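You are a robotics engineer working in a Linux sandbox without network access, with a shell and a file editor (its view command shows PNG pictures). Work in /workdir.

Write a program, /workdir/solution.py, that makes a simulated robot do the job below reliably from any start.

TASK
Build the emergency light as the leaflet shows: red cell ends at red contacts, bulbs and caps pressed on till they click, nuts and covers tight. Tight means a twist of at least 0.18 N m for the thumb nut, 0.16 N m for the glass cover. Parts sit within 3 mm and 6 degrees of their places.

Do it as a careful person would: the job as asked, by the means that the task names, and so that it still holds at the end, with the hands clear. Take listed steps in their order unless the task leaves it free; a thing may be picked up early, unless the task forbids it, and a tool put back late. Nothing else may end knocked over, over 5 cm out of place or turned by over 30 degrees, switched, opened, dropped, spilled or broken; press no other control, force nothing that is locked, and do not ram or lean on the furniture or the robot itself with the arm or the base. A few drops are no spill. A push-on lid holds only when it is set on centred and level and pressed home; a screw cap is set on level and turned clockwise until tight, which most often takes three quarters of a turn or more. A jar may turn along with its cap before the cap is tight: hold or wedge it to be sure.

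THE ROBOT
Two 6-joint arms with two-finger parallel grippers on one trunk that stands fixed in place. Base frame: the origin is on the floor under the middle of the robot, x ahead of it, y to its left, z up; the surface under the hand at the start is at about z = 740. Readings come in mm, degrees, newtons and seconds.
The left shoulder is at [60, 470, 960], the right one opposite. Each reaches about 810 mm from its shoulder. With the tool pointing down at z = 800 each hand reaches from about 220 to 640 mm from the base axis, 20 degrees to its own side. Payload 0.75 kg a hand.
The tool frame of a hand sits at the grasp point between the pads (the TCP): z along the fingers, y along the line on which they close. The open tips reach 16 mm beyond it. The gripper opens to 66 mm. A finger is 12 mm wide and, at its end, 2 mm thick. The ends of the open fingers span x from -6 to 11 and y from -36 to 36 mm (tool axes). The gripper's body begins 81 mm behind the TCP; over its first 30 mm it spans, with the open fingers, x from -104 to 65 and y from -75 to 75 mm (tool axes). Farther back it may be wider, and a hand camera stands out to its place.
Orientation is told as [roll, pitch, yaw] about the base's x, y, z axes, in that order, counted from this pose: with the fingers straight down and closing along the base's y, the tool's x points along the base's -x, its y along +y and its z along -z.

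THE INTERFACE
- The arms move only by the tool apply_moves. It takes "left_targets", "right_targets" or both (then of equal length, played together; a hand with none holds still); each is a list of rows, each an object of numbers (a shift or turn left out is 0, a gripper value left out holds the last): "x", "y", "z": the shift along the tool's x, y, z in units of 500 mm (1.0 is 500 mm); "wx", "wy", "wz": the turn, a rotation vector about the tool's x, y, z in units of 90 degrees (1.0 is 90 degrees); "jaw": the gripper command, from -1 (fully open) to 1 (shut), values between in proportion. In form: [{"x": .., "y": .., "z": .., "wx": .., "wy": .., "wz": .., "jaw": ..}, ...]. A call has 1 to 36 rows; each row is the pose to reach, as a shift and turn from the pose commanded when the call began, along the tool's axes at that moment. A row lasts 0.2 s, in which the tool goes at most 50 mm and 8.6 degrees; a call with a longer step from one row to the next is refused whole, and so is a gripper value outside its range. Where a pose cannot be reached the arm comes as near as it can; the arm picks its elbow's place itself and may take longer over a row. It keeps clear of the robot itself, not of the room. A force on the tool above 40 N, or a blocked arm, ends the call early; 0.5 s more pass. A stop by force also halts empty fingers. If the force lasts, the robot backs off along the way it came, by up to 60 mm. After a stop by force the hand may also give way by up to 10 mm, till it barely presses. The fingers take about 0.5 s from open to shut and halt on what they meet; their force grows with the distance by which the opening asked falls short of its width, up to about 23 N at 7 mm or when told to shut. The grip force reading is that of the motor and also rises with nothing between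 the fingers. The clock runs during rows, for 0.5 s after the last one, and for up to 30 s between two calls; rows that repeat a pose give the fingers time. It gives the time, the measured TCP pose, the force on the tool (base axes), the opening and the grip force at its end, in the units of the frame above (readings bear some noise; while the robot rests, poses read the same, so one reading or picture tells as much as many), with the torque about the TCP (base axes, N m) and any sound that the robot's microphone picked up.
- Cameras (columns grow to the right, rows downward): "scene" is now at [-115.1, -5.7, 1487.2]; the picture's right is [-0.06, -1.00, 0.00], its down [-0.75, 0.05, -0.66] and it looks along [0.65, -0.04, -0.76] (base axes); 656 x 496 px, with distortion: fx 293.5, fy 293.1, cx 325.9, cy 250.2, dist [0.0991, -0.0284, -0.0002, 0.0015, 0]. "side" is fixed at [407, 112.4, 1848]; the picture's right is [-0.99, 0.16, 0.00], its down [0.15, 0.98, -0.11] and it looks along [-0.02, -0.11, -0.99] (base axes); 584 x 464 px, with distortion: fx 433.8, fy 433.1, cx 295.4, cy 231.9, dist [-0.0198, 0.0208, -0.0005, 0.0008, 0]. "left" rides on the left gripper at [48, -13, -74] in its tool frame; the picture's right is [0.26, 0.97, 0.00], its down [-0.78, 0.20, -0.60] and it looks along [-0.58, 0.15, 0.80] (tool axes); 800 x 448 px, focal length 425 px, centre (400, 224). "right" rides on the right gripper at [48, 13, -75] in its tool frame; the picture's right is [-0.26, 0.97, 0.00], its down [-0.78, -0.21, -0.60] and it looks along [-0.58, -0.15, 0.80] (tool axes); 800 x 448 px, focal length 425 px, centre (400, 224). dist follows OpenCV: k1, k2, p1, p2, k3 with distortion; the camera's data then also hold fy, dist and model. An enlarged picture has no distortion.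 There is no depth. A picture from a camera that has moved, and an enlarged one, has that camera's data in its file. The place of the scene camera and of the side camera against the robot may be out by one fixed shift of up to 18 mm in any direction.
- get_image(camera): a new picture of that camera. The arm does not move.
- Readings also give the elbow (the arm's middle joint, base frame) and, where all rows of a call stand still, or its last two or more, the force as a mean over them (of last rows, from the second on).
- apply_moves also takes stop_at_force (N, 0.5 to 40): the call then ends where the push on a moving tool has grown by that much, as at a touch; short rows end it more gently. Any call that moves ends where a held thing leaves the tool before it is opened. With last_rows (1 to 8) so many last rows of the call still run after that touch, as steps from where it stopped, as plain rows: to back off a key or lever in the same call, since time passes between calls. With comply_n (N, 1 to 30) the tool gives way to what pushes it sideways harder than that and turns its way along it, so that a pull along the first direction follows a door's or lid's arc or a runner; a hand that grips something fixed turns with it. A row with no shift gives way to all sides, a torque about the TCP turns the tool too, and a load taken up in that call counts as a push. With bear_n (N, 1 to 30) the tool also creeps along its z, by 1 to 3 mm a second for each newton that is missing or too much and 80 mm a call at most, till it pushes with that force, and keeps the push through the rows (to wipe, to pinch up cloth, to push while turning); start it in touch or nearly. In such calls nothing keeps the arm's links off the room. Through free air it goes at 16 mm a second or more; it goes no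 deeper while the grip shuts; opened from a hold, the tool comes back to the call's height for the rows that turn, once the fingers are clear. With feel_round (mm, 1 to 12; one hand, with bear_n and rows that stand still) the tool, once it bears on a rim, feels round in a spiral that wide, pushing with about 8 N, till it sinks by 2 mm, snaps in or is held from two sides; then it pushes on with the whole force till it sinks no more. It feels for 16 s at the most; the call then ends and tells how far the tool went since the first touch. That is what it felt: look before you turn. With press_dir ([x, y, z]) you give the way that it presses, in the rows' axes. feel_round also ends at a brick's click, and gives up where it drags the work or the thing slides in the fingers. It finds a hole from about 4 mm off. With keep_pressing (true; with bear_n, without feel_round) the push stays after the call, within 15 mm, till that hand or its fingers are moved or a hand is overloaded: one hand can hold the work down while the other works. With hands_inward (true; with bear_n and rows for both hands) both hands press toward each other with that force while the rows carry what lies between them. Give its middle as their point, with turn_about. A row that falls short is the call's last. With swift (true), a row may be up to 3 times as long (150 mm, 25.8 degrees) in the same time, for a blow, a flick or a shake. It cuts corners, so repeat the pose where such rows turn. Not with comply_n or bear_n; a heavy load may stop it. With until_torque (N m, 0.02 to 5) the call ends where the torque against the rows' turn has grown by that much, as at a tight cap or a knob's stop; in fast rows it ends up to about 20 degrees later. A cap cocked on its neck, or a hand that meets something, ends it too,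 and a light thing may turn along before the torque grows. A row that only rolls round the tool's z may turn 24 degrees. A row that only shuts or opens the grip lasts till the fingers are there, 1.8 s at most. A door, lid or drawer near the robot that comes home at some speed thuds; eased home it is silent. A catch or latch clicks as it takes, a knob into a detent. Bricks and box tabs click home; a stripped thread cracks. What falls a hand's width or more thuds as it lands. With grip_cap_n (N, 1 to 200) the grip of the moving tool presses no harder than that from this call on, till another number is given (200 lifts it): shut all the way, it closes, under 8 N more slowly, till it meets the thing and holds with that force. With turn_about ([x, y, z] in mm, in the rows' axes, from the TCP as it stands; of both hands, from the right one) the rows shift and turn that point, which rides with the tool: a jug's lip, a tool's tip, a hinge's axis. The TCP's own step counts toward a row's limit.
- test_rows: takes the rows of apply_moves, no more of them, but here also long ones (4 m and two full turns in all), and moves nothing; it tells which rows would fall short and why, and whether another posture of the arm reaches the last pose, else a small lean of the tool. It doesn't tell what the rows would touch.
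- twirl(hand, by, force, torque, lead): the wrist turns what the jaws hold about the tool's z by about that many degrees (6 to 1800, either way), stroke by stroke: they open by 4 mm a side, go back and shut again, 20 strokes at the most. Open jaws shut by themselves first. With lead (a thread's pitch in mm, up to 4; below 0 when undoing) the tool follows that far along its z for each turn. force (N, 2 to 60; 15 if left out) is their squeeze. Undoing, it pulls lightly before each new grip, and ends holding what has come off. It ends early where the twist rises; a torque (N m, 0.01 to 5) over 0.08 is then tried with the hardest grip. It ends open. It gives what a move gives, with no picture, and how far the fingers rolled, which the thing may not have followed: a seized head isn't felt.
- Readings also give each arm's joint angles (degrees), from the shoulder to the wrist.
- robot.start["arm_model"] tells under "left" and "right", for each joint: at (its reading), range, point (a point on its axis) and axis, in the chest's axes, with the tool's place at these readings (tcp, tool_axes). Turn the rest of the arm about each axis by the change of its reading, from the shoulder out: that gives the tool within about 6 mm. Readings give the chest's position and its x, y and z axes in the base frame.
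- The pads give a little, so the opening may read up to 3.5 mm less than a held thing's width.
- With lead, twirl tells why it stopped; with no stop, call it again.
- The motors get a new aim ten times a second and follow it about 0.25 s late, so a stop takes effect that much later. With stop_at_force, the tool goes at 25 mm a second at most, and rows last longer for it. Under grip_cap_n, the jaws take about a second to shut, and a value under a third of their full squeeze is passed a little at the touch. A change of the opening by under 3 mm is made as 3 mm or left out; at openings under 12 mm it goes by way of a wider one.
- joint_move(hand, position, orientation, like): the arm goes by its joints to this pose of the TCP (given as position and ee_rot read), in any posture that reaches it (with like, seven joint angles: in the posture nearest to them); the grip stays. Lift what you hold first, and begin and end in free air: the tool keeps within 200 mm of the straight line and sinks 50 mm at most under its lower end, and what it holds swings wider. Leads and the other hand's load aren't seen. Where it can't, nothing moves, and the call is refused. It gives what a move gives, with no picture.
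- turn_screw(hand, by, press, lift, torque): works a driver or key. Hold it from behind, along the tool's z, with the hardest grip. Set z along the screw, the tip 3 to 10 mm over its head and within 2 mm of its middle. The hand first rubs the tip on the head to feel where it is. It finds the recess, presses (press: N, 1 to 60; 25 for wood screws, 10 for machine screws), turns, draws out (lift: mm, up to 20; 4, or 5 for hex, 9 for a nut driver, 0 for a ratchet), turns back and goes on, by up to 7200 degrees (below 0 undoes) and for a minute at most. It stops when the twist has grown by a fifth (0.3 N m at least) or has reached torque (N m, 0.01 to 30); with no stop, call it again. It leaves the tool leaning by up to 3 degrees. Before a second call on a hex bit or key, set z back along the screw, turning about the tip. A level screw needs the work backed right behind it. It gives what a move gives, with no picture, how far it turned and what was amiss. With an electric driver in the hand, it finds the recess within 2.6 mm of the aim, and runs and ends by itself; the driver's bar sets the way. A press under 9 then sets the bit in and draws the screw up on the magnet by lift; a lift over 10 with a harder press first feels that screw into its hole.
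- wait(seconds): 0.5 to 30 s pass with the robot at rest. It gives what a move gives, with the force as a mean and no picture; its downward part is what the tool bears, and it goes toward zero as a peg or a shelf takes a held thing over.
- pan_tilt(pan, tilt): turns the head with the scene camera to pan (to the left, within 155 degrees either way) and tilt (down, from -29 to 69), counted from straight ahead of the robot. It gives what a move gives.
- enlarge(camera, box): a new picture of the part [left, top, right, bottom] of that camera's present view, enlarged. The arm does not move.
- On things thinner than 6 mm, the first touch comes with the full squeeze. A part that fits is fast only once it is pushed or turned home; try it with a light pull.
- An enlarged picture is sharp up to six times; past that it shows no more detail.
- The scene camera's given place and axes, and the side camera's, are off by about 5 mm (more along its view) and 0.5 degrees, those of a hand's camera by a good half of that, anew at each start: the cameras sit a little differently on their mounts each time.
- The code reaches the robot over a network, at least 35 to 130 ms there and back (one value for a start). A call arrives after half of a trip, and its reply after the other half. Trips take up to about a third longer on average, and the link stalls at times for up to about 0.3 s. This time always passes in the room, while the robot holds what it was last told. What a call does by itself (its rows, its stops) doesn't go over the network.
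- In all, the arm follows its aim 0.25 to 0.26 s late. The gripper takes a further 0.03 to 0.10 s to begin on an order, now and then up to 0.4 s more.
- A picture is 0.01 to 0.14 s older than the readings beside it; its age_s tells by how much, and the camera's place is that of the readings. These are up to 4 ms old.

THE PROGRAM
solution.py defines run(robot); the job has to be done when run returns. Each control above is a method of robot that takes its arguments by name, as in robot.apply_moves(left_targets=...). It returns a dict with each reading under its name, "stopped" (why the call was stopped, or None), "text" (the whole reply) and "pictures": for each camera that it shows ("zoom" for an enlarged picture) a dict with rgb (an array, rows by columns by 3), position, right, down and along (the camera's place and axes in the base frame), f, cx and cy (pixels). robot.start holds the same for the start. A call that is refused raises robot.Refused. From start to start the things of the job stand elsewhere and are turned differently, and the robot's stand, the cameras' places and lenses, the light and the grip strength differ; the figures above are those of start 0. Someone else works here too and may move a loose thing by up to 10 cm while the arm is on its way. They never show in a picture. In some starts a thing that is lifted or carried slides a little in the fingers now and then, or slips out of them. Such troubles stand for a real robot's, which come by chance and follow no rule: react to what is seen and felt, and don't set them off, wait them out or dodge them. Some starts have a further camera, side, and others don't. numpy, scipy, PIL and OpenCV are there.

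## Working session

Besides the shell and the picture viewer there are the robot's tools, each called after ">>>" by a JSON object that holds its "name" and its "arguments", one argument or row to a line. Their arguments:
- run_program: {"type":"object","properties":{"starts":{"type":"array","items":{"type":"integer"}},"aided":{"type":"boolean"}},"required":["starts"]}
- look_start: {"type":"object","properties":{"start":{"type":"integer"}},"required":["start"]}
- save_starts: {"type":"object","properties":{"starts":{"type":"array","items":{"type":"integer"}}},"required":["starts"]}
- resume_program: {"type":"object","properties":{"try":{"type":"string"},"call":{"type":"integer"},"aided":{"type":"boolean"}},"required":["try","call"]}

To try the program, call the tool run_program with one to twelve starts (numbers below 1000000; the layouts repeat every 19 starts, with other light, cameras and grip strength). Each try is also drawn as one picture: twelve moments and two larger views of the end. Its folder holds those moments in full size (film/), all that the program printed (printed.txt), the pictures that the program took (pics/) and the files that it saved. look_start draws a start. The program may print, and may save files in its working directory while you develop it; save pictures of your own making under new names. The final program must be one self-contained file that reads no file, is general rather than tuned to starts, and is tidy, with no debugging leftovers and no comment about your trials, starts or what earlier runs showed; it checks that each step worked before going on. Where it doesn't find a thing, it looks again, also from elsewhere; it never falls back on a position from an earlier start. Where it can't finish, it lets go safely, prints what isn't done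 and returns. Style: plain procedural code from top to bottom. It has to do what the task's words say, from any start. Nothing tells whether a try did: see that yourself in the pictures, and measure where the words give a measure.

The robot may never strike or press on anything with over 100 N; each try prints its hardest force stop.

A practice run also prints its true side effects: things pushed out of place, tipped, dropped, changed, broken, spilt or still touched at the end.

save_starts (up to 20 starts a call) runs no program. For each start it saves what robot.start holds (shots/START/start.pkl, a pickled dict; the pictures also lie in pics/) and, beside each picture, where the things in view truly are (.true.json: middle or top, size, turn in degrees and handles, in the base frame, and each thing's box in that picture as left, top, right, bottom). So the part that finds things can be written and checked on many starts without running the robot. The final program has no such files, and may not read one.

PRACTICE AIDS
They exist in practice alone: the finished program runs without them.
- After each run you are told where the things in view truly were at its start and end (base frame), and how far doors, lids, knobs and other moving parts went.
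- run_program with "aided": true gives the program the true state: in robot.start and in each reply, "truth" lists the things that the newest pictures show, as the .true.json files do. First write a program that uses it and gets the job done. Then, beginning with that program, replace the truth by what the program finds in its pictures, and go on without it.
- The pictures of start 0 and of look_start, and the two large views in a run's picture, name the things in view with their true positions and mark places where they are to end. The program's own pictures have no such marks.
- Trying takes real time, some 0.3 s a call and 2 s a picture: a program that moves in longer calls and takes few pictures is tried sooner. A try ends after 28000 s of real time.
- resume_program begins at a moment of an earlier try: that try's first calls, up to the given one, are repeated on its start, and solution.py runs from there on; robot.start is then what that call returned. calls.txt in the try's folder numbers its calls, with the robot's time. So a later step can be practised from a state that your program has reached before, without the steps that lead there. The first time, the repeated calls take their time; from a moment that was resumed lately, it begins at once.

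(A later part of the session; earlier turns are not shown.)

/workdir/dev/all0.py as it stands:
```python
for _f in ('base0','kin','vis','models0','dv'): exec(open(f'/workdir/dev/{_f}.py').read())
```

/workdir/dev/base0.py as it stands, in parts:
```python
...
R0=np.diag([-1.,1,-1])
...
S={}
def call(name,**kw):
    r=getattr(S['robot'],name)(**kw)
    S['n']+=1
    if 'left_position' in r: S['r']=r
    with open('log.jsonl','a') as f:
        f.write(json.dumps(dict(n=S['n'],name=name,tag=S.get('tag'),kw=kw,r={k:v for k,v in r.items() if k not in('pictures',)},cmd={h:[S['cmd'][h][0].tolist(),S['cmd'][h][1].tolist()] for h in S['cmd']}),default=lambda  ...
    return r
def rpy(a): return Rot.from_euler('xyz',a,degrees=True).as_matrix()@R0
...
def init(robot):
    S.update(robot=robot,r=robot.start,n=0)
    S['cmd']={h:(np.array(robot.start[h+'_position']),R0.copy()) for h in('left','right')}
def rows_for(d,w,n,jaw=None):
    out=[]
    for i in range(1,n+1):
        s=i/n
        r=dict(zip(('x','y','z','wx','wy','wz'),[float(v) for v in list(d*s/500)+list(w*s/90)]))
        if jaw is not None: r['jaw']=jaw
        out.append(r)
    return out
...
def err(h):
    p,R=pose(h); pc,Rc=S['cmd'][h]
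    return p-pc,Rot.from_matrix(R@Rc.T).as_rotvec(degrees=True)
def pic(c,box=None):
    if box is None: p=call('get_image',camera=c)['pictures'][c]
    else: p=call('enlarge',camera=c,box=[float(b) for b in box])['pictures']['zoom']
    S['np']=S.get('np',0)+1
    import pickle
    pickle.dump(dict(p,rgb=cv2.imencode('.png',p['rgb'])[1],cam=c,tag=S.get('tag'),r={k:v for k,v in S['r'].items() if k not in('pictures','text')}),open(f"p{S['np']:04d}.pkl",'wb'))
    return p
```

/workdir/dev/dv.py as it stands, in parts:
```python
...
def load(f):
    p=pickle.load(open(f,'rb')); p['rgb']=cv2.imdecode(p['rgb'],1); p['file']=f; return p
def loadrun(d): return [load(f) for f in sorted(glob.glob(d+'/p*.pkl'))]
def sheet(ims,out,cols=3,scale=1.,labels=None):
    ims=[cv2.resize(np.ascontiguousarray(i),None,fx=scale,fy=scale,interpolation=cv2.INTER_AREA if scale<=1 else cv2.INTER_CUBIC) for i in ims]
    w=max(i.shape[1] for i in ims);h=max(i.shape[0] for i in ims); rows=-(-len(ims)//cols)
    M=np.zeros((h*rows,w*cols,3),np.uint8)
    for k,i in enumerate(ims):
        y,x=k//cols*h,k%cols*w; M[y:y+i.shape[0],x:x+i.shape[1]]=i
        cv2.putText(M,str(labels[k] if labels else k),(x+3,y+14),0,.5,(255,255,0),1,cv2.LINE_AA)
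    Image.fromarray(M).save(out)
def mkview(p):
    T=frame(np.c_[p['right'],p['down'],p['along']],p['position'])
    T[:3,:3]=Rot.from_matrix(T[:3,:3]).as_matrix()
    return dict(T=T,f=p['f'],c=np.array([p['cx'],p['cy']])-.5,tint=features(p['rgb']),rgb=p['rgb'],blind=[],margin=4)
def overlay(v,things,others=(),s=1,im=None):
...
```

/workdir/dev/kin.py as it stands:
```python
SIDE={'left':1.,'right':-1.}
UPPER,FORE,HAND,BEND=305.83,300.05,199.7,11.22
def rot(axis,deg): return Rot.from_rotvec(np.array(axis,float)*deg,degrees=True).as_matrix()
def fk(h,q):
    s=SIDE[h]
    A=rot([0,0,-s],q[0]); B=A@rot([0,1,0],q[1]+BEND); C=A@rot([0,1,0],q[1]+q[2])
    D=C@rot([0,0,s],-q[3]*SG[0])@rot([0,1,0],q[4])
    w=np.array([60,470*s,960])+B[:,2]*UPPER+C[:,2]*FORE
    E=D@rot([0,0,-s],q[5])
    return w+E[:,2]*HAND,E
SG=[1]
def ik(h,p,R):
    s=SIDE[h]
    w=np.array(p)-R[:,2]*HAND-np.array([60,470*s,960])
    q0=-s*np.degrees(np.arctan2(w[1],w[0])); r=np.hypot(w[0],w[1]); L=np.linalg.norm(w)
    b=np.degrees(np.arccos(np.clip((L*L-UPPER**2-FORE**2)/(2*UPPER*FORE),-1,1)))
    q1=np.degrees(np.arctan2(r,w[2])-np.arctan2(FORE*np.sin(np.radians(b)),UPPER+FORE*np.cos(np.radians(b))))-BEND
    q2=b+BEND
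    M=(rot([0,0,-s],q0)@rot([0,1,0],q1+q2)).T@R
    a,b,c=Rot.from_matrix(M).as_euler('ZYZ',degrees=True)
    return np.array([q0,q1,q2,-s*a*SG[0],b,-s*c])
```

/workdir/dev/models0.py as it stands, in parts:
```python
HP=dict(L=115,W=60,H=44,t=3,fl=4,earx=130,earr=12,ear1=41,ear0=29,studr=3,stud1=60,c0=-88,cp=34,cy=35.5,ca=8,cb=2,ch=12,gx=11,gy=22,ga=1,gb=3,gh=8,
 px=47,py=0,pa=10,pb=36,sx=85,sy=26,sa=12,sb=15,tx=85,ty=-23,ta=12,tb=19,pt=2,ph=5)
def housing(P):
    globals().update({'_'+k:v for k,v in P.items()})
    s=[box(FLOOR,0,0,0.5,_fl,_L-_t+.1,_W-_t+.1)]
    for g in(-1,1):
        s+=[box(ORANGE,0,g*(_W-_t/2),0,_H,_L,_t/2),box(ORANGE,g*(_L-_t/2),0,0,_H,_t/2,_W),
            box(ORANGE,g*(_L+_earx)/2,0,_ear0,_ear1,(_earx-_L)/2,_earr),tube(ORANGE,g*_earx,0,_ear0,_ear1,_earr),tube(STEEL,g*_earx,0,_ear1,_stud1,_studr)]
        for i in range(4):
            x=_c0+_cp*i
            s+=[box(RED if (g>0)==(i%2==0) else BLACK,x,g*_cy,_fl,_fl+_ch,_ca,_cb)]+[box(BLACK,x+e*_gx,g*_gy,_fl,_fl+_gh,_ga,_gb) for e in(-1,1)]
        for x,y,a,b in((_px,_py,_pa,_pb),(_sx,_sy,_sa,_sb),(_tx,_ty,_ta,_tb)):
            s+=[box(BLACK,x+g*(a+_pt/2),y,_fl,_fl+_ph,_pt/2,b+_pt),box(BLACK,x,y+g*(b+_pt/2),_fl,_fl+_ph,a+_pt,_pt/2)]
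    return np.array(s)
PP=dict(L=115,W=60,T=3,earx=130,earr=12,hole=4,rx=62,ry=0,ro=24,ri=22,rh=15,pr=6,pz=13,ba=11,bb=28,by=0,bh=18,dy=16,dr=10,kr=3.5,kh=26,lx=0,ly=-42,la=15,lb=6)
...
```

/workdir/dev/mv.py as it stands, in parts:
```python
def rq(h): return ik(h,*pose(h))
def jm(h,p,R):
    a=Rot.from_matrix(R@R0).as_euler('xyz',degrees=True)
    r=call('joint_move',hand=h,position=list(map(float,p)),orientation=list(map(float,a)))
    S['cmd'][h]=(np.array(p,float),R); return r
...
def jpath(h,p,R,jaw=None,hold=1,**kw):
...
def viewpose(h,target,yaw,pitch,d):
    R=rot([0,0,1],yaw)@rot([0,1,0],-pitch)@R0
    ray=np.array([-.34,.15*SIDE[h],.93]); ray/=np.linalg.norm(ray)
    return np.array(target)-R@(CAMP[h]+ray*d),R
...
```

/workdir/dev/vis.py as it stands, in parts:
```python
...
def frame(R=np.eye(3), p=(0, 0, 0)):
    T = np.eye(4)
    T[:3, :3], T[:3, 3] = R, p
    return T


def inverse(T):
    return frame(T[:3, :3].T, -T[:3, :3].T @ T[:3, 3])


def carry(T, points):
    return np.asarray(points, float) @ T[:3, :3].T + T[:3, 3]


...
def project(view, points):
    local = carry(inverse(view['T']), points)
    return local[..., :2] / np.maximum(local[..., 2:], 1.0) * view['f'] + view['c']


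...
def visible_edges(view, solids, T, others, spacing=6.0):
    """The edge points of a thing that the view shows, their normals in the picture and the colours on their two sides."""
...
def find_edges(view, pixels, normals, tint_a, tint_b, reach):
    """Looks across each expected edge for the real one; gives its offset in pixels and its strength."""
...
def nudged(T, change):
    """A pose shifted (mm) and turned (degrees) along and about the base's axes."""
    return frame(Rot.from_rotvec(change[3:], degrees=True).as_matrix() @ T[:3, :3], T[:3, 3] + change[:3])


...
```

View /workdir/v/a.png

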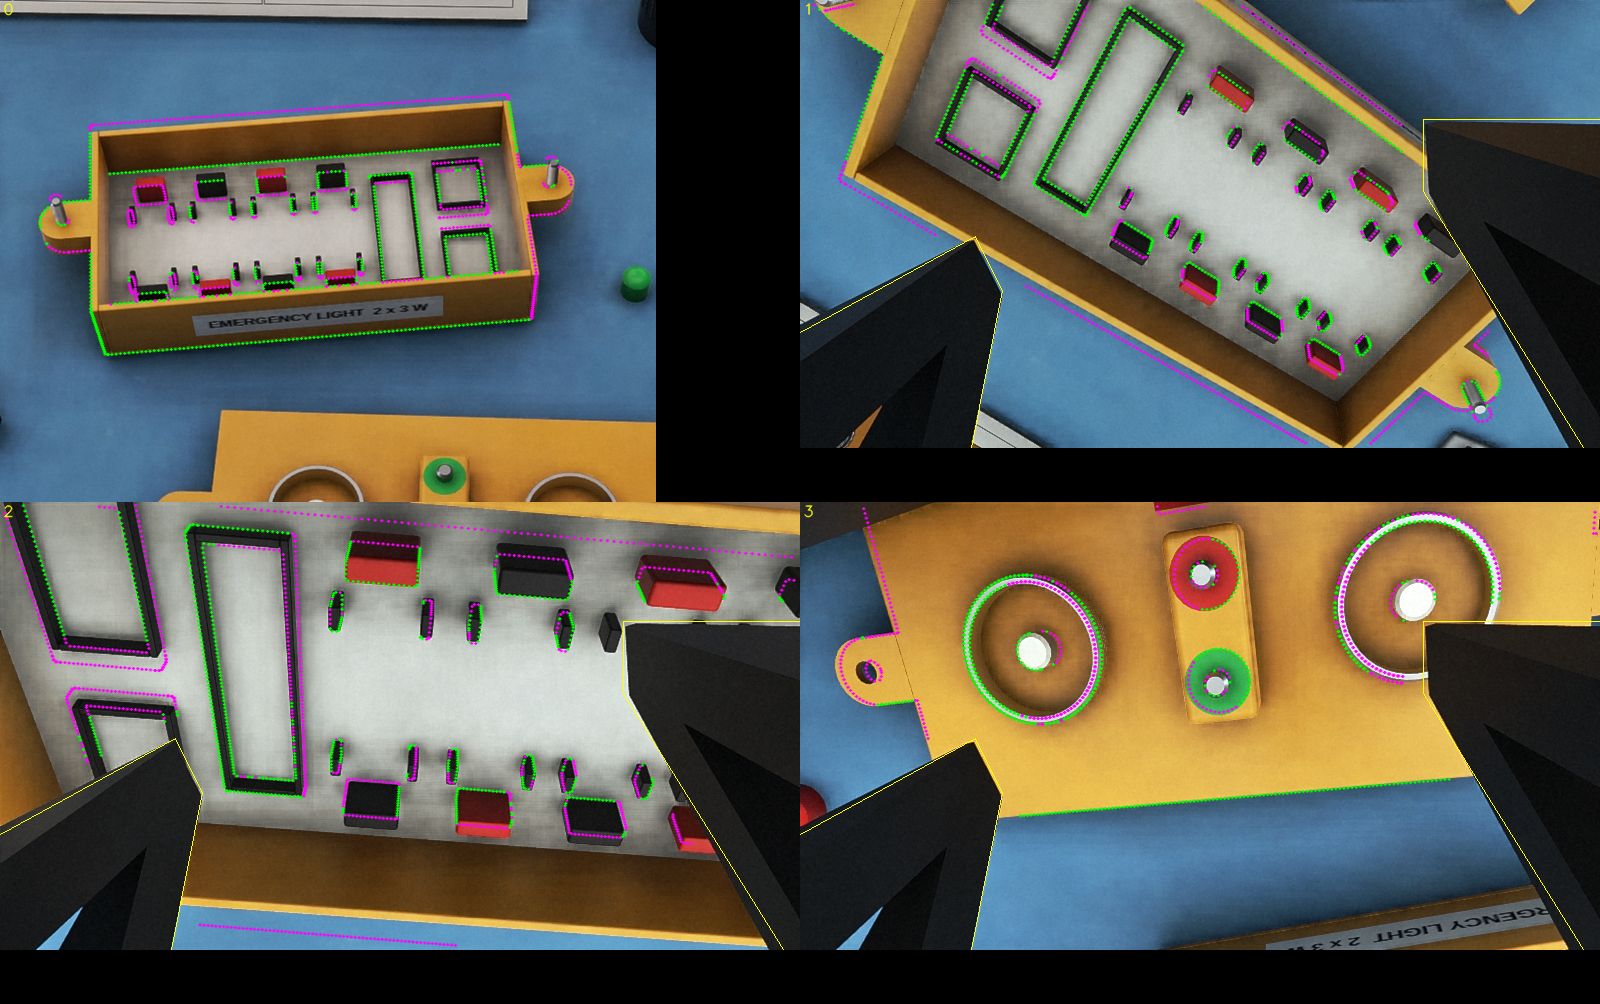

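```bash
cd /workdir; sed -i 's/_L-_t+.1,_W-_t+.1/_L-_t,_W-_t/' dev/models0.py; cat >> dev/dv.py <<'EOF'
def bundle(views,poses,groups,fn,P,free,reaches,prior=None,spread=(30,30,30,10,10,10)):
    """views[i] uses poses[groups[i]]"""
    P=dict(P); poses=dict(poses); P0=dict(P); keys=sorted(set(groups)); n=len(free); poses0=dict(poses)
    for reach in reaches:
        m=fn(P); data=[]
        for v,g in zip(views,groups):
            T=poses[g]; pts,nr,a,b,rc=visible_edges(v,m,T,v.get('others',[]))
            if len(pts)<5: continue
            u=project(v,carry(T,pts)); o,st=find_edges(v,u,nr,a,b,reach)
            s=m[rc]; d=pts[:,:2]-s[:,1:3]; r=np.linalg.norm(d,axis=1); inner=(s[:,0]==1)&(abs(r-s[:,6])<abs(r-s[:,5]))
            uv=np.where(s[:,:1]==1,d/r[:,None],d/np.maximum(s[:,5:7],1e-6)); w=(pts[:,2]-s[:,3])/(s[:,4]-s[:,3])
            data.append((v,g,rc,uv,w,inner,nr,(u*nr).sum(1)+o,st))
        def res(d,m,T):
            v,g,rc,uv,w,inner,nr,at,st=d; s=m[rc]
            rad=np.where(s[:,:1]==1,np.where(inner,s[:,6],s[:,5])[:,None],s[:,5:7])
            pts=np.c_[s[:,1:3]+uv*rad,s[:,3]+w*(s[:,4]-s[:,3])]
            return (project(v,carry(T,pts))*nr).sum(1)-at
        for sc in np.geomspace(reach*.7,max(.6,reach*.2),3):
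            m=fn(P); ms=[fn(dict(P,**{k:P[k]+.01})) for k in free]
            N=n+6*len(keys); H=np.diag(np.r_[np.full(n,.05),np.tile(np.array(spread,float)**-2,len(keys))]); gr=np.zeros(N); allr=[]
            for d in data:
                T=poses[d[1]]; r=res(d,m,T); allr.append(r[d[8]>.15])
                J=np.stack([res(d,mm,T) for mm in ms]+[res(d,m,nudged(T,.01*e)) for e in np.eye(6)],1); J=(J-r[:,None])/.01
                w=d[8]/(1+(r/sc)**2)**2/sc**2; ix=np.r_[np.arange(n),n+6*keys.index(d[1])+np.arange(6)]
                H[np.ix_(ix,ix)]+=J.T*w@J; gr[ix]+=J.T*w@r
            x=-np.linalg.solve(H,gr)
            for k,dx in zip(free,x): P[k]+=dx
            for j,g in enumerate(keys): poses[g]=nudged(poses[g],x[n+6*j:n+6*j+6])
        print(reach,'mad %.3f'%np.median(abs(np.concatenate(allr))),end='; ')
    sd=np.sqrt(np.diag(np.linalg.inv(H)))
    print('\n'+', '.join(f'{k}={P[k]:.2f}'+('?' if s>.15 else '') for k,s in zip(free,sd)))
    return P,poses
EOF
cat > /tmp/t.py <<'EOF'
exec(open('dev/all0.py').read())
P=loadrun('runs/006_start5'); F=pickle.load(open('/tmp/fits.pkl','rb')); ims=[]; res={}
for tag,fn,PAR,fixed in (('housing',housing,HP,['W']),('plate',plate,PP,['W','T'])):
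    ix=[i for i in F if P[i]['tag']==tag]
    V=[dict(mkview(P[i]),blind=F[i][0],margin=F[i][1]) for i in ix]; G=[(i-1)//2 for i in ix]
    Q,poses=bundle(V,{(i-1)//2:F[i][2] for i in ix},G,fn,PAR,[k for k in PAR if k not in fixed],(20,20,16,12,8,6,4,3,3))
    res[tag]=(Q,poses)
    for v,i,g in zip(V,ix,G):
        if i in(10,14,22,72): ims.append(overlay(v,[(fn(Q),poses[g])]))
sheet(ims,'v/a.png',2); pickle.dump(res,open('/tmp/ba.pkl','wb'))
EOF
python3 /tmp/t.py
```

```text
20 mad 0.271; 20 mad 0.236; 16 mad 0.231; 12 mad 0.225; 8 mad 0.219; 6 mad 0.215; 4 mad 0.213; 3 mad 0.209; 3 mad 0.209; 
L=114.89, H=39.71, t=4.06, fl=8.79, earx=129.74, earr=11.99, ear1=40.29, ear0=26.54, studr=2.67, stud1=55.76, c0=-85.86, cp=32.95, cy=36.27, ca=7.56, cb=2.65, ch=14.36, gx=10.90, gy=21.99, ga=1.25, gb=2.68, gh=8.70, px=45.96, py=0.03, pa=9.62, pb=35.57, sx=82.91, sy=28.04, sa=11.60, sb=14.60, tx=82.93, ty=-25.95, ta=11.62, tb=18.59, pt=1.73, ph=4.05
20 mad 0.350; 20 mad 0.340; 16 mad 0.334; 12 mad 0.329; 8 mad 0.317; 6 mad 0.305; 4 mad 0.281; 3 mad 0.257; 3 mad 0.254; 
L=114.70, earx=129.95, earr=12.16, hole=3.70, rx=61.99, ry=0.01, ro=23.51, ri=21.17, rh=13.04, pr=6.09, pz=10.13, ba=11.00?, bb=28.00?, by=-0.01, bh=18.89, dy=16.01, dr=10.17, kr=3.07, kh=25.16, lx=-0.03, ly=-41.98, la=14.72, lb=5.74
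```

View /workdir/v/a.png

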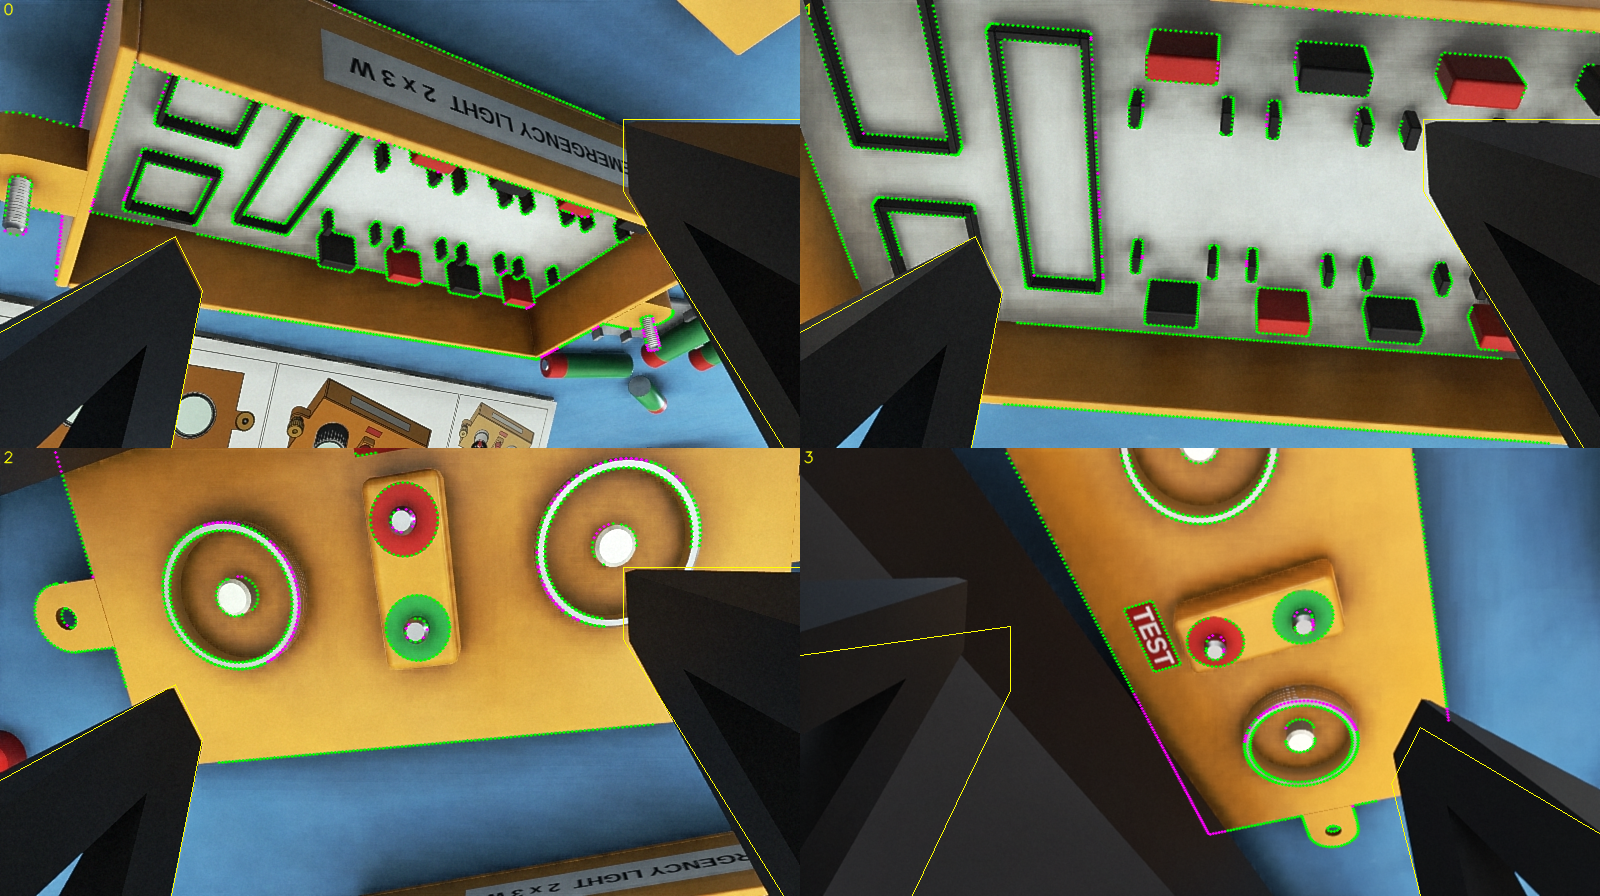

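```bash
cd /workdir; cat > /tmp/t.py <<'EOF'
exec(open('dev/all0.py').read())
from scipy.optimize import least_squares
P=loadrun('runs/006_start5'); res=pickle.load(open('/tmp/ba.pkl','rb'))
TT={'housing':frame(rot([0,0,1],-90),[416,4,740]),'plate':frame(rot([0,0,1],-97),[234,-50,752])}
def diff(A,B): return np.r_[A[:3,3]-B[:3,3],Rot.from_matrix(A[:3,:3]@B[:3,:3].T).as_rotvec(degrees=True)]
D={'left':[],'right':[]}
for tag in res:
    for g,T in res[tag][1].items():
        p=P[2*g+1]; h=p['cam']; C=mkview(p)['T']; r=p['r']; E=frame(rpy(r[h+'_ee_rot']),r[h+'_position'])
        Et=TT[tag]@inverse(T)@E; q=ik(h,E[:3,3],E[:3,:3])
        D[h].append((tag,q,inverse(E)@C,inverse(T)@C,E,Et))
for h in D:
    for tag,q,M,O,E,Et in D[h]: print(h[0],tag[0],q.round(0),diff(Et,E),ik(h,Et[:3,3],Et[:3,:3])-q)
    print(D[h][0][2],D[h][1][2])
pickle.dump(D,open('/tmp/D.pkl','wb'))
EOF
python3 /tmp/t.py
```

```text
l h [56. 42. 50. -0. 90.  6.] [ 1.93 -1.7  -3.48 -1.    0.8  -3.07] [-0.49  0.4  -0.06  1.15 -0.7  -3.61]
l h [ 52.  38.  55.  -0.  89. -38.] [ 1.17 -3.57 -3.75 -0.78  0.76 -3.04] [-0.22  0.9  -0.89  0.96 -0.13 -3.31]
l h [ 37.  22. 102.  35.  44. -76.] [ 3.21 -3.76 -1.17 -0.6  -1.08 -2.5 ] [-0.1   0.93 -1.09  0.74  0.31 -3.28]
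l h [ 63.  12. 120. -33.  19.  47.] [ 2.98 -1.87 -1.18  0.24 -0.35 -2.45] [-0.84  0.44 -0.34  3.01 -1.17 -5.83]
l h [ 43.  43.  53.  10.  84. -88.] [-1.07 -4.84 -2.97 -0.83 -0.05 -3.02] [ 0.24  0.74 -0.72  0.58 -0.12 -2.9 ]
l h [58. 43. 63. -7. 67. 40.] [ 1.79 -0.37 -3.12 -0.69  0.51 -2.95] [-0.57  0.01  0.57  1.27 -1.28 -3.79]
l h [ 54.   5. 106.   2.  51.  -7.] [ 3.1  -2.74 -1.6  -0.32 -0.05 -2.79] [-0.7   0.74 -0.57  1.61 -0.28 -4.29]
l p [ 73.  27.  70.  -0.  84. -17.] [-1.23 -5.   -0.16 -0.69  0.8  -2.24] [-0.07  0.65 -1.04  0.94 -0.03 -2.43]
l p [ 64.  10. 121.  29.  27. -49.] [-0.12 -5.48  2.04 -0.7  -1.04 -1.71] [ 0.31  0.32 -0.7   0.44 -0.3  -2.04]
l p [ 63.  27.  80.  10.  70. -70.] [-2.4  -5.74  0.31 -0.88  0.26 -2.11] [ 0.26  0.58 -0.92  0.78  0.03 -2.1 ]
[[  0.26  -0.78  -0.58  47.75]
 [  0.97   0.21   0.15 -12.41]
 [  0.    -0.6    0.8  -75.  ]
 [  0.     0.     0.     1.  ]] [[  0.26  -0.77  -0.58  48.  ]
 [  0.97   0.21   0.15 -12.62]
 [ -0.    -0.6    0.8  -74.86]
 [  0.     0.     0.     1.  ]]
r h [56. 44. 46.  0. 91.  6.] [ 8.89 -1.55 -3.59 -3.4  -1.18 -2.45] [ 0.14  4.03 -6.7  -2.78  4.91  2.42]
r h [ 52.  40.  52.  -0.  91. -37.] [ 6.04  0.44 -3.44 -3.3  -0.82 -2.32] [ 0.44  3.58 -5.71 -2.49  4.32  2.7 ]
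r h [ 38.  23. 101.  34.  44. -74.] [-2.09  2.47 -5.   -2.45  1.55  0.1 ] [ 0.82  1.47 -2.19 -3.17  2.32  3.94]
r h [ 64.  13. 119. -33.  20.  47.] [ 8.65 -0.66 -2.79 -2.03 -0.65 -1.26] [-0.25  1.41 -1.93 -1.23  2.67  0.85]
r h [ 43.  45.  50.  10.  86. -87.] [ 0.28  0.41 -3.7  -3.51  0.06 -1.94] [ 0.88  2.59 -4.31 -2.45  3.71  3.56]
r h [59. 46. 60. -7. 68. 41.] [ 9.52 -4.25 -2.44 -3.08 -1.1  -2.  ] [-0.11  2.51 -4.17 -2.65  4.03  2.08]
r h [ 55.   7. 104.   2.  52.  -5.] [ 7.15 -0.82 -4.88 -2.89 -0.12 -1.41] [ 0.13  2.11 -2.34 -2.66  2.51  2.6 ]
r p [ 69.   9.  98.   0.  74. -21.] [ 9.98 -1.7  -0.92 -2.95 -1.7  -0.89] [-0.11  1.79 -2.2  -2.71  2.57  1.49]
r p [ 54.  -5. 138.  38.  28. -68.] [ 0.2  -0.01 -1.63 -2.1   1.24  1.22] [-0.21  1.23 -1.88 -3.19  2.99  2.34]
r p [62. 32. 73. 13. 83. 60.] [10.67 -8.22 -2.4  -4.02 -1.28 -0.42] [-0.38  1.64 -2.47 -3.06  3.54  1.57]
r p [ 71.  31.  73.   0.  79. 111.] [  9.16 -10.74   0.18  -3.26  -1.83  -1.05] [-0.31  0.35 -0.49 -2.79  2.63  1.36]
r p [ 56.  13. 103.  11.  63. -79.] [ 2.78 -2.13 -1.65 -3.13 -0.37 -0.21] [ 0.51  1.38 -1.92 -2.48  2.63  2.21]
r p [69. 36. 68.  2. 91.  9.] [11.18 -2.09 -0.02 -3.55 -2.46 -0.83] [-0.01  2.38 -3.8  -3.18  3.83  1.68]
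[[ -0.26  -0.78  -0.58  49.31]
 [  0.97  -0.2   -0.15  12.81]
 [  0.    -0.6    0.8  -73.9 ]
 [  0.     0.     0.     1.  ]] [[ -0.26  -0.78  -0.58  49.44]
 [  0.97  -0.21  -0.15  12.83]
 [  0.    -0.6    0.8  -73.93]
 [  0.     0.     0.     1.  ]]
```

```bash
cd /workdir; cat > /tmp/t.py <<'EOF'
exec(open('dev/all0.py').read())
from scipy.optimize import least_squares
D=pickle.load(open('/tmp/D.pkl','rb'))
TT={'housing':frame(rot([0,0,1],-90),[416,4,740]),'plate':frame(rot([0,0,1],-97),[234,-50,752])}
def diff(A,B): return np.r_[A[:3,3]-B[:3,3],Rot.from_matrix(A[:3,:3]@B[:3,:3].T).as_rotvec(degrees=True)]
def grav(q):
    s=lambda a:np.sin(np.radians(a))
    return s(q[1]+BEND),s(q[1]+q[2])
def model(h,q,x):
    a,b=grav(q); dq=x[:6].copy(); dq[1]+=x[6]*(a+.5*b); dq[2]+=x[7]*b
    p,R=fk(h,q+dq); return nudged(frame(R,p),np.r_[x[14:17],0,0,0])@nudged(np.eye(4),x[8:14])
for name,sg,sb in(('offs',1e-3,1e-3),('grav',3,1e-3),('grav+base',3,5)):
  def res(x,sh=False):
    o=[]
    for k,h in enumerate(D):
        xx=x[17*k:17*k+17]
        for tag,q,M,O,E,Et in D[h]:
            j=34+4*(tag=='plate'); T=nudged(TT[tag],np.r_[x[j:j+3],0,0,x[j+3]])
            e=diff(inverse(model(h,q,xx)@M)@T,inverse(O)); o.append(e/[.5,.5,.5,.15,.15,.15])
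            if sh: print(h[0],tag[0],e)
        o.append(xx/([4]*6+[sg]*2+[3]*3+[.3]*3+[sb]*3))
    o.append(x[34:]/.4); return np.concatenate(o)
  s=least_squares(res,np.zeros(42)); print(name,s.cost,'\n',s.x[:17],'\n',s.x[17:34],s.x[34:])
  if name=='grav': res(s.x,True)
EOF
python3 /tmp/t.py
```

```text
offs 122.55300373000348 
 [ 0.21  0.09 -0.25  0.64 -0.3  -2.87  0.    0.   -2.17  1.87  2.06  0.4   0.05  0.02 -0.    0.   -0.  ] 
 [ 0.18  0.69 -0.42 -2.53  1.94  2.59 -0.   -0.   -5.77 -1.68 -1.62  0.21  0.01  0.01  0.    0.   -0.  ] [-0.94 -2.63  1.62 -0.01 -1.28 -0.43 -0.93 -0.77]
grav 72.32607424407975 
 [ 0.11 -0.13 -0.1   0.65 -0.36 -2.83  0.08  0.05 -2.14  1.72  2.54  0.39  0.05  0.02  0.    0.   -0.  ] 
 [ 0.19  1.8  -0.89 -2.52  2.1   2.43 -0.62 -0.04 -5.63 -1.76 -2.39  0.24 -0.09  0.01  0.    0.   -0.  ] [-0.44 -1.68  1.42  0.13 -0.86  0.53 -1.34 -0.61]
l h [ 0.27  0.15  0.21  0.08 -0.09 -0.05]
l h [ 0.56  0.    0.27 -0.01 -0.05 -0.04]
l h [ 0.11 -0.2  -0.02  0.   -0.12  0.02]
l h [-0.27 -0.15  0.33  0.09  0.06 -0.11]
l h [ 0.1  -0.2   0.26  0.    0.02  0.07]
l h [ 0.13 -0.06  0.09  0.13 -0.04 -0.08]
l h [ 0.32 -0.38  0.14  0.21  0.   -0.08]
l p [-0.06  0.31 -0.53 -0.13  0.07  0.03]
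l p [-0.88  0.29 -0.6  -0.18 -0.04  0.15]
l p [-0.23  0.25 -0.05 -0.15  0.03  0.02]
r h [ 0.68  0.06  0.39  0.13 -0.06 -0.02]
r h [0.24 0.19 0.27 0.14 0.19 0.1 ]
r h [ 0.66  0.47  0.24  0.02 -0.05 -0.06]
r h [-0.74 -0.21 -0.14  0.05  0.14  0.16]
r h [-0.73  0.94  0.45  0.1   0.1   0.17]
r h [ 0.65 -0.1   0.23  0.11 -0.11 -0.07]
r h [ 0.1  -0.52 -0.08 -0.08  0.12  0.09]
r p [-0.96 -0.98 -0.11 -0.11  0.07 -0.03]
r p [-0.32  0.13 -0.2  -0.3  -0.02 -0.2 ]
r p [ 0.55  0.12 -0.48 -0.09 -0.13 -0.04]
r p [ 0.7   0.18 -0.01 -0.16  0.07  0.04]
r p [-0.07 -0.44 -0.09 -0.12 -0.03 -0.08]
r p [-0.77  0.33 -0.43  0.16 -0.24 -0.09]
grav+base 36.401528292925235 
 [-0.22  0.07 -0.45  0.64 -0.25 -2.78  0.03  0.12 -2.42  1.92  1.23  0.39  0.08  0.02 -3.02 -0.2  -1.62] 
 [ 0.67  0.27  0.14 -2.48  1.98  2.51 -0.11  0.11 -4.93 -1.63 -2.04  0.24 -0.12  0.01  7.23  2.64 -1.84] [-0.08 -0.26  1.35  0.52  0.06  0.24 -1.33 -0.24]
```

```bash
cd /workdir; cat > dev/e4.py <<'EOF'
X={'left':np.array([-0.22,0.07,-0.45,0.64,-0.25,-2.78,-3,-.2,-1.6]),'right':np.array([0.67,0.27,0.14,-2.48,1.98,2.51,7.2,2.6,-1.8])}
def true(h):
    p,R=fk(h,rq(h)+X[h][:6]); return p+X[h][6:],R
def toread(h,p,R): return fk(h,ik(h,np.array(p)-X[h][6:],R)-X[h][:6])
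def go(h,p,R,jaw=None,n=3,**kw):
    qt=ik(h,*toread(h,p,R))
    jpath(h,*fk(h,qt-[0,.8,.3,0,0,0]),jaw=jaw,**kw)
    for i in range(n):
        qc=ik(h,*S['cmd'][h]); jpath(h,*fk(h,qc+.8*(qt-rq(h))))
    print('go',p,true(h)[0]-p,S['r'][h+'_wrist_force'],S['r'][h+'_finger_gap'])
def jaw(h,v,n=4):
    call('apply_moves',**{h+'_targets':[{'jaw':v}]*n}); print('jaw',v,S['r'][h+'_finger_gap'],S['r'][h+'_gripper_force'])
def Rz(a): return rot([0,0,1],a)@R0
def run(robot):
    init(robot)
    jm('left',[330,620,850],R0); jm('right',[330,-560,850],R0)
    S['tag']='fingers'
    for h in SIDE:
        for j in (-1,-.6,-.2,.2,.6,.8,1):
            jaw(h,j); pic(h)
        pic(h,[300,80,500,200]); jaw(h,-1)
    S['tag']='other'
    jpath('left',[330,300,950],R0); jpath('right',[330,-300,950],R0)
    jpath('left',[300,130,930],Rz(-90));
    P,R=viewpose('right',[300,130,930],90,65,260); jpath('right',P,R,hold=3)
    for yaw,j in ((-90,0.2),(0,0.2),(-45,.2)):
        jpath('left',[300,130,930],Rz(yaw),jaw=j,hold=4); pic('right'); pic('right',[250,0,550,190])
    jpath('left',[330,380,950],R0,jaw=-1); jpath('right',[330,-300,950],R0)
    h='right'; S['tag']='plate'
    go(h,[234,-50,850],Rz(-7),jaw=-.3); go(h,[234,-50,775],Rz(-7)); pic(h); jaw(h,1); pic(h)
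    go(h,[234,-50,850],Rz(-7)); pic(h); go(h,[300,-300,900],Rz(-7)); call('wait',seconds=1); print(S['r'][h+'_wrist_force'],err(h))
    jpath('left',*viewpose('left',[234,-50,745],-70,0,300),hold=3); pic('left'); pic('scene',[250,200,400,310])
    jpath('left',[330,380,950],R0)
    go(h,[234,-50,850],Rz(-7)); go(h,[234,-50,777],Rz(-7)); jaw(h,-.3); go(h,[234,-50,850],Rz(-7),n=0)
    S['tag']='drag'
    go(h,[446,-109,850],R0,jaw=.4); go(h,[446,-109,783],R0); pic(h); jaw(h,1)
    go(h,[446,-109,785],R0,n=0)
    for y in (-119,-139,-159,-175):
        go(h,[446,y,785],R0,n=0); print(err(h))
    jaw(h,.4); go(h,[446,-175,850],R0,n=0); pic(h)
EOF
cat dev/base0.py dev/kin.py dev/mv.py dev/e4.py > solution.py
```

```text
(no output)
```

>>> {"name": "run_program", "arguments": {
  "starts": [5]
}}

```text
start 5: the program ran to its end; ended at 127 s after 102 calls; force stops 0; side effects: none; picture: runs/007_start5/film.png
truly, at the start (base frame, mm): emergency light housing middle [416.0, 4.0, 770.0], turned -90.0 degrees; battery cell middle [576.0, 342.0, 749.0], turned 63.0 degrees; battery cell middle [463.0, 289.0, 754.0], turned 9.0 degrees; battery cell middle [470.0, 248.0, 754.0], turned 9.0 degrees; battery cell middle [539.0, 232.0, 749.0], turned -73.0 degrees; charger module middle [324.0, 207.0, 754.0], turned 161.0 degrees; mains terminal middle [386.0, 259.0, 749.0], turned -8.0 degrees; surge module middle [249.0, 299.0, 752.0], turned -29.0 degrees; front plate middle [234.0, -50.0, 765.0], turned -97.0 degrees; spot reflector middle [265.0, -336.0, 757.0], turned 53.0 degrees; spot reflector middle [493.0, -322.0, 757.0], turned -40.0 degrees; thumb nut middle [324.0, 276.0, 752.0], turned -89.0 degrees; spot bulb middle [357.0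, -222.0, 753.0], turned 70.0 degrees; glass cover middle [569.0, -231.0, 760.0], turned -31.0 degrees; thumb nut middle [344.0, 355.0, 752.0], turned -160.0 degrees; spot bulb middle [338.0, -297.0, 753.0], turned 144.0 degrees
truly, at the end (base frame, mm): emergency light housing middle [404.0, -44.0, 770.0], turned -93.0 degrees; battery cell middle [576.0, 342.0, 749.0], turned 63.0 degrees; battery cell middle [463.0, 289.0, 754.0], turned 9.0 degrees; battery cell middle [470.0, 248.0, 754.0], turned 9.0 degrees; battery cell middle [539.0, 232.0, 749.0], turned -73.0 degrees; charger module middle [324.0, 207.0, 754.0], turned 161.0 degrees; mains terminal middle [386.0, 259.0, 749.0], turned -8.0 degrees; surge module middle [249.0, 299.0, 752.0], turned -29.0 degrees; front plate middle [233.0, -49.0, 765.0], turned -97.0 degrees; spot reflector middle [265.0, -336.0, 757.0], turned 53.0 degrees; spot reflector middle [493.0, -322.0, 757.0], turned -40.0 degrees; thumb nut middle [324.0, 276.0, 752.0], turned -89.0 degrees; spot bulb middle [357.0, -222.0, 753.0], turned 70.0 degrees; glass cover middle [569.0, -231.0, 760.0], turned -31.0 degrees; thumb nut middle [344.0, 355.0, 752.0], turned -160.0 degrees; spot bulb middle [338.0, -297.0, 753.0], turned 144.0 degrees
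jaw -1 66.0 0.1
jaw -0.6 53.0 0.0
jaw -0.2 40.0 0.0
jaw 0.2 26.0 0.0
jaw 0.6 13.0 0.1
jaw 0.8 6.0 0.0
jaw 1 0.0 24.9
jaw -1 66.0 0.1
jaw -1 66.0 0.0
jaw -0.6 53.0 0.0
jaw -0.2 40.0 0.0
jaw 0.2 26.0 0.2
jaw 0.6 13.0 0.2
jaw 0.8 6.0 0.1
jaw 1 0.0 24.7
jaw -1 66.0 0.0
go [234, -50, 850] [1.01 0.79 0.5 ] [0.4, 2.3, 2.8] 43.0
go [234, -50, 775] [ 0.53 -0.09 -0.57] [-1.3, -3.4, 2.3] 43.0
jaw 1 23.7 32.0
go [234, -50, 850] [1.06 0.41 2.02] [3.2, 9.6, -10.8] 23.8
go [300, -300, 900] [-0.8  -0.55 -0.56] [1.7, 0.4, -9.4] 23.7
[2.7, 0.4, -9.8] (array([-2.9 , -2.33, -9.66]), array([-1.06,  1.49, -0.17]))
go [234, -50, 850] [ 0.76 -0.32  0.55] [-3.9, -11.9, -3.5] 23.7
go [234, -50, 777] [0.77 0.72 2.29] [-2.8, -9.0, 10.2] 23.7
jaw -0.3 42.6 0.1
go [234, -50, 850] [ -1.27  -3.   -11.76] [0.6, 2.3, -8.2] 42.6
go [446, -109, 850] [-0.41  0.28 -0.28] [-10.5, -7.9, 1.1] 19.8
go [446, -109, 783] [-0.26 -0.89 -1.51] [-4.2, -2.6, 3.1] 19.8
jaw 1 3.8 32.3
go [446, -109, 785] [-0.57 -0.5  -3.43] [-5.5, -4.5, -2.8] 3.8
go [446, -119, 785] [-1.55  8.37 -3.32] [14.4, 17.7, -3.0] 3.8
(array([ -4.57,   5.65, -11.96]), array([-0.12,  0.63,  0.12]))
go [446, -139, 785] [-8.5  17.13 -3.28] [14.1, 20.0, -4.4] 3.9
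(array([-11.73,  14.57, -11.66]), array([ 0.16,  0.88, -0.69]))
go [446, -159, 785] [-11.99  21.04  -3.2 ] [12.2, 19.3, -3.7] 3.9
(array([-15.38,  18.62, -11.37]), array([ 0.24,  1.12, -0.71]))
go [446, -175, 785] [-13.2   21.97  -3.53] [10.6, 18.8, -4.8] 3.9
(array([-16.67,  19.65, -11.54]), array([ 0.31,  1.34, -0.15]))
jaw 0.4 20.8 2.8
go [446, -175, 850] [ -1.84  -1.89 -11.13] [1.0, 0.7, -7.1] 19.9
```

```bash
cd /workdir; python3 - <<'EOF'
exec(open('dev/dv.py').read())
P=loadrun('runs/007_start5')
print([(i,p['cam'][0],p['tag']) for i,p in enumerate(P)][14:])
k=[3,6,7,16,17,19,21,23,24,25,26,27]
sheet([P[i]['rgb'] for i in k],'v/a.png',3,.75,k)
EOF
```

```text
[(14, 'r', 'fingers'), (15, 'r', 'fingers'), (16, 'r', 'other'), (17, 'r', 'other'), (18, 'r', 'other'), (19, 'r', 'other'), (20, 'r', 'other'), (21, 'r', 'other'), (22, 'r', 'plate'), (23, 'r', 'plate'), (24, 'r', 'plate'), (25, 'l', 'plate'), (26, 's', 'plate'), (27, 'r', 'drag'), (28, 'r', 'drag')]
```

View /workdir/v/a.png

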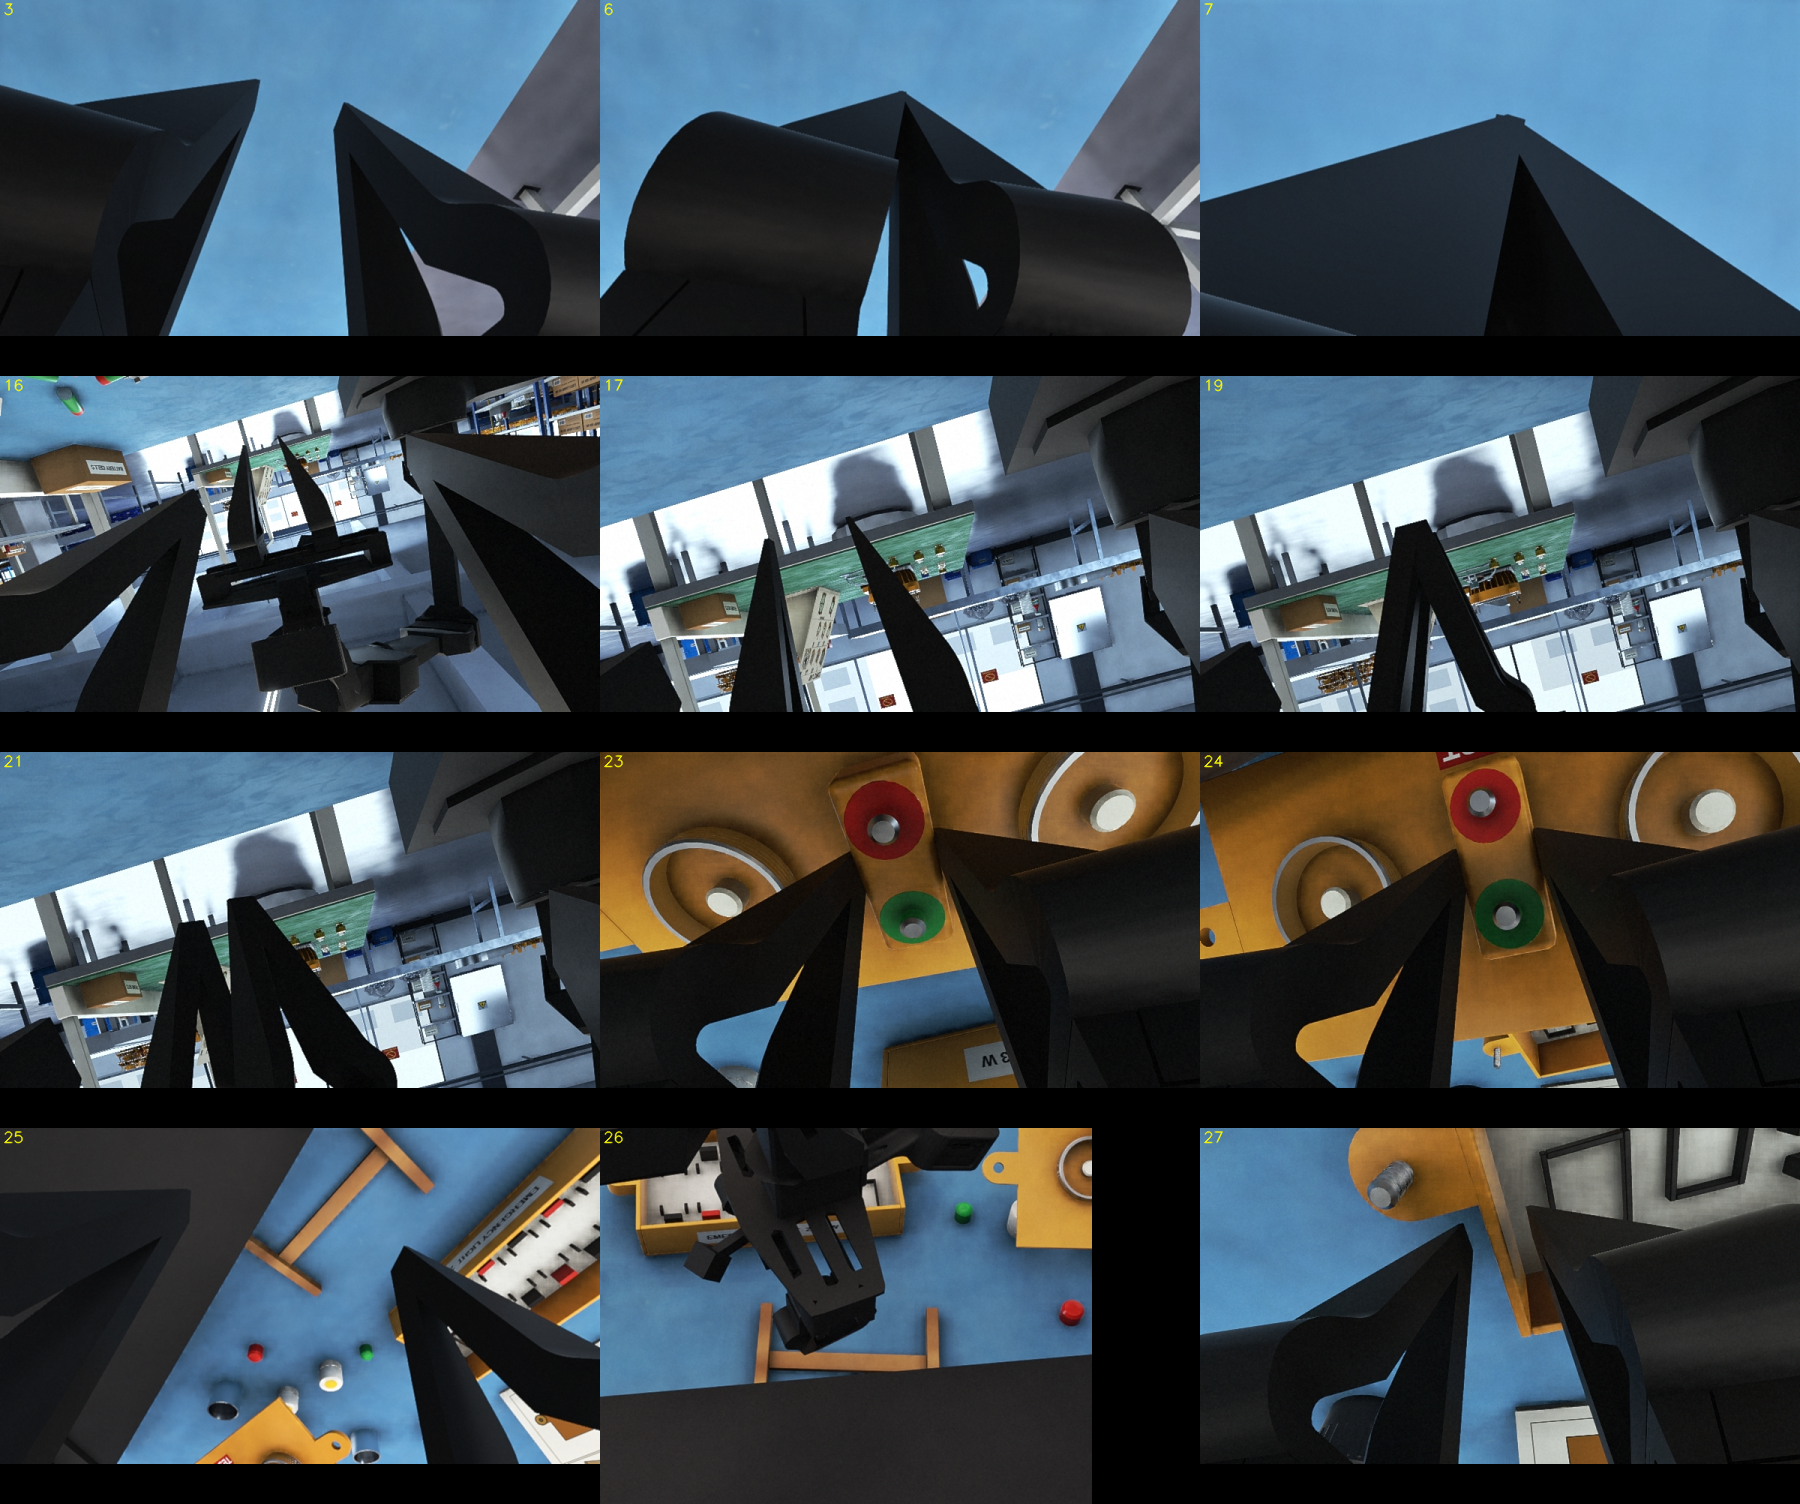

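```bash
cd /workdir; python3 - <<'EOF'
s=open('dev/e4.py').read()
s=s[:s.index('def run')]+'''
def run(robot):
    init(robot)
    jm('left',[330,620,850],R0); jm('right',[330,-300,900],R0)
    h='right'; S['tag']='drag'
    for x in (260,240,220,200,180):
      for z in (750,765,790,830):
        o=''
        for yaw in (0,90,180,-90):
            p0,Rc=S['cmd'][h]; rows=[]
            for P in ([300,-250,900],[300,-250,z],[x,-250,z]):
                rows+=rows_for(Rc.T@(np.array(P)-p0),Rot.from_matrix(Rc.T@Rz(yaw*.999)).as_rotvec(degrees=True),1)
            t=call('test_rows',right_targets=rows)['text']; o+=' | '+t[-110:-45] if 'short' in t else ' | ok'
        print(x,z,o)
    go(h,[416,-109,850],R0,jaw=.4); go(h,[416,-109,783],R0); jaw(h,1)
    for x,y,z in ((416,-109,800),(416,-109,810),(440,-109,805),(470,-119,805),(500,-129,805),(520,-135,805),(520,-135,790)):
        go(h,[x,y,z],R0,n=0); print(err(h))
    jaw(h,.4); go(h,true(h)[0]+[0,0,70],R0,n=0); pic(h)
    for P,a in (([300,-250,950],180),([330,-300,900],150),([260,-200,1000],-160)):
        jpath(h,P,Rz(a),jaw=-1,hold=3); pic(h)
'''
open('dev/e5.py','w').write(s)
EOF
cat dev/base0.py dev/kin.py dev/mv.py dev/e5.py > solution.py
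```

```text
(no output)
```

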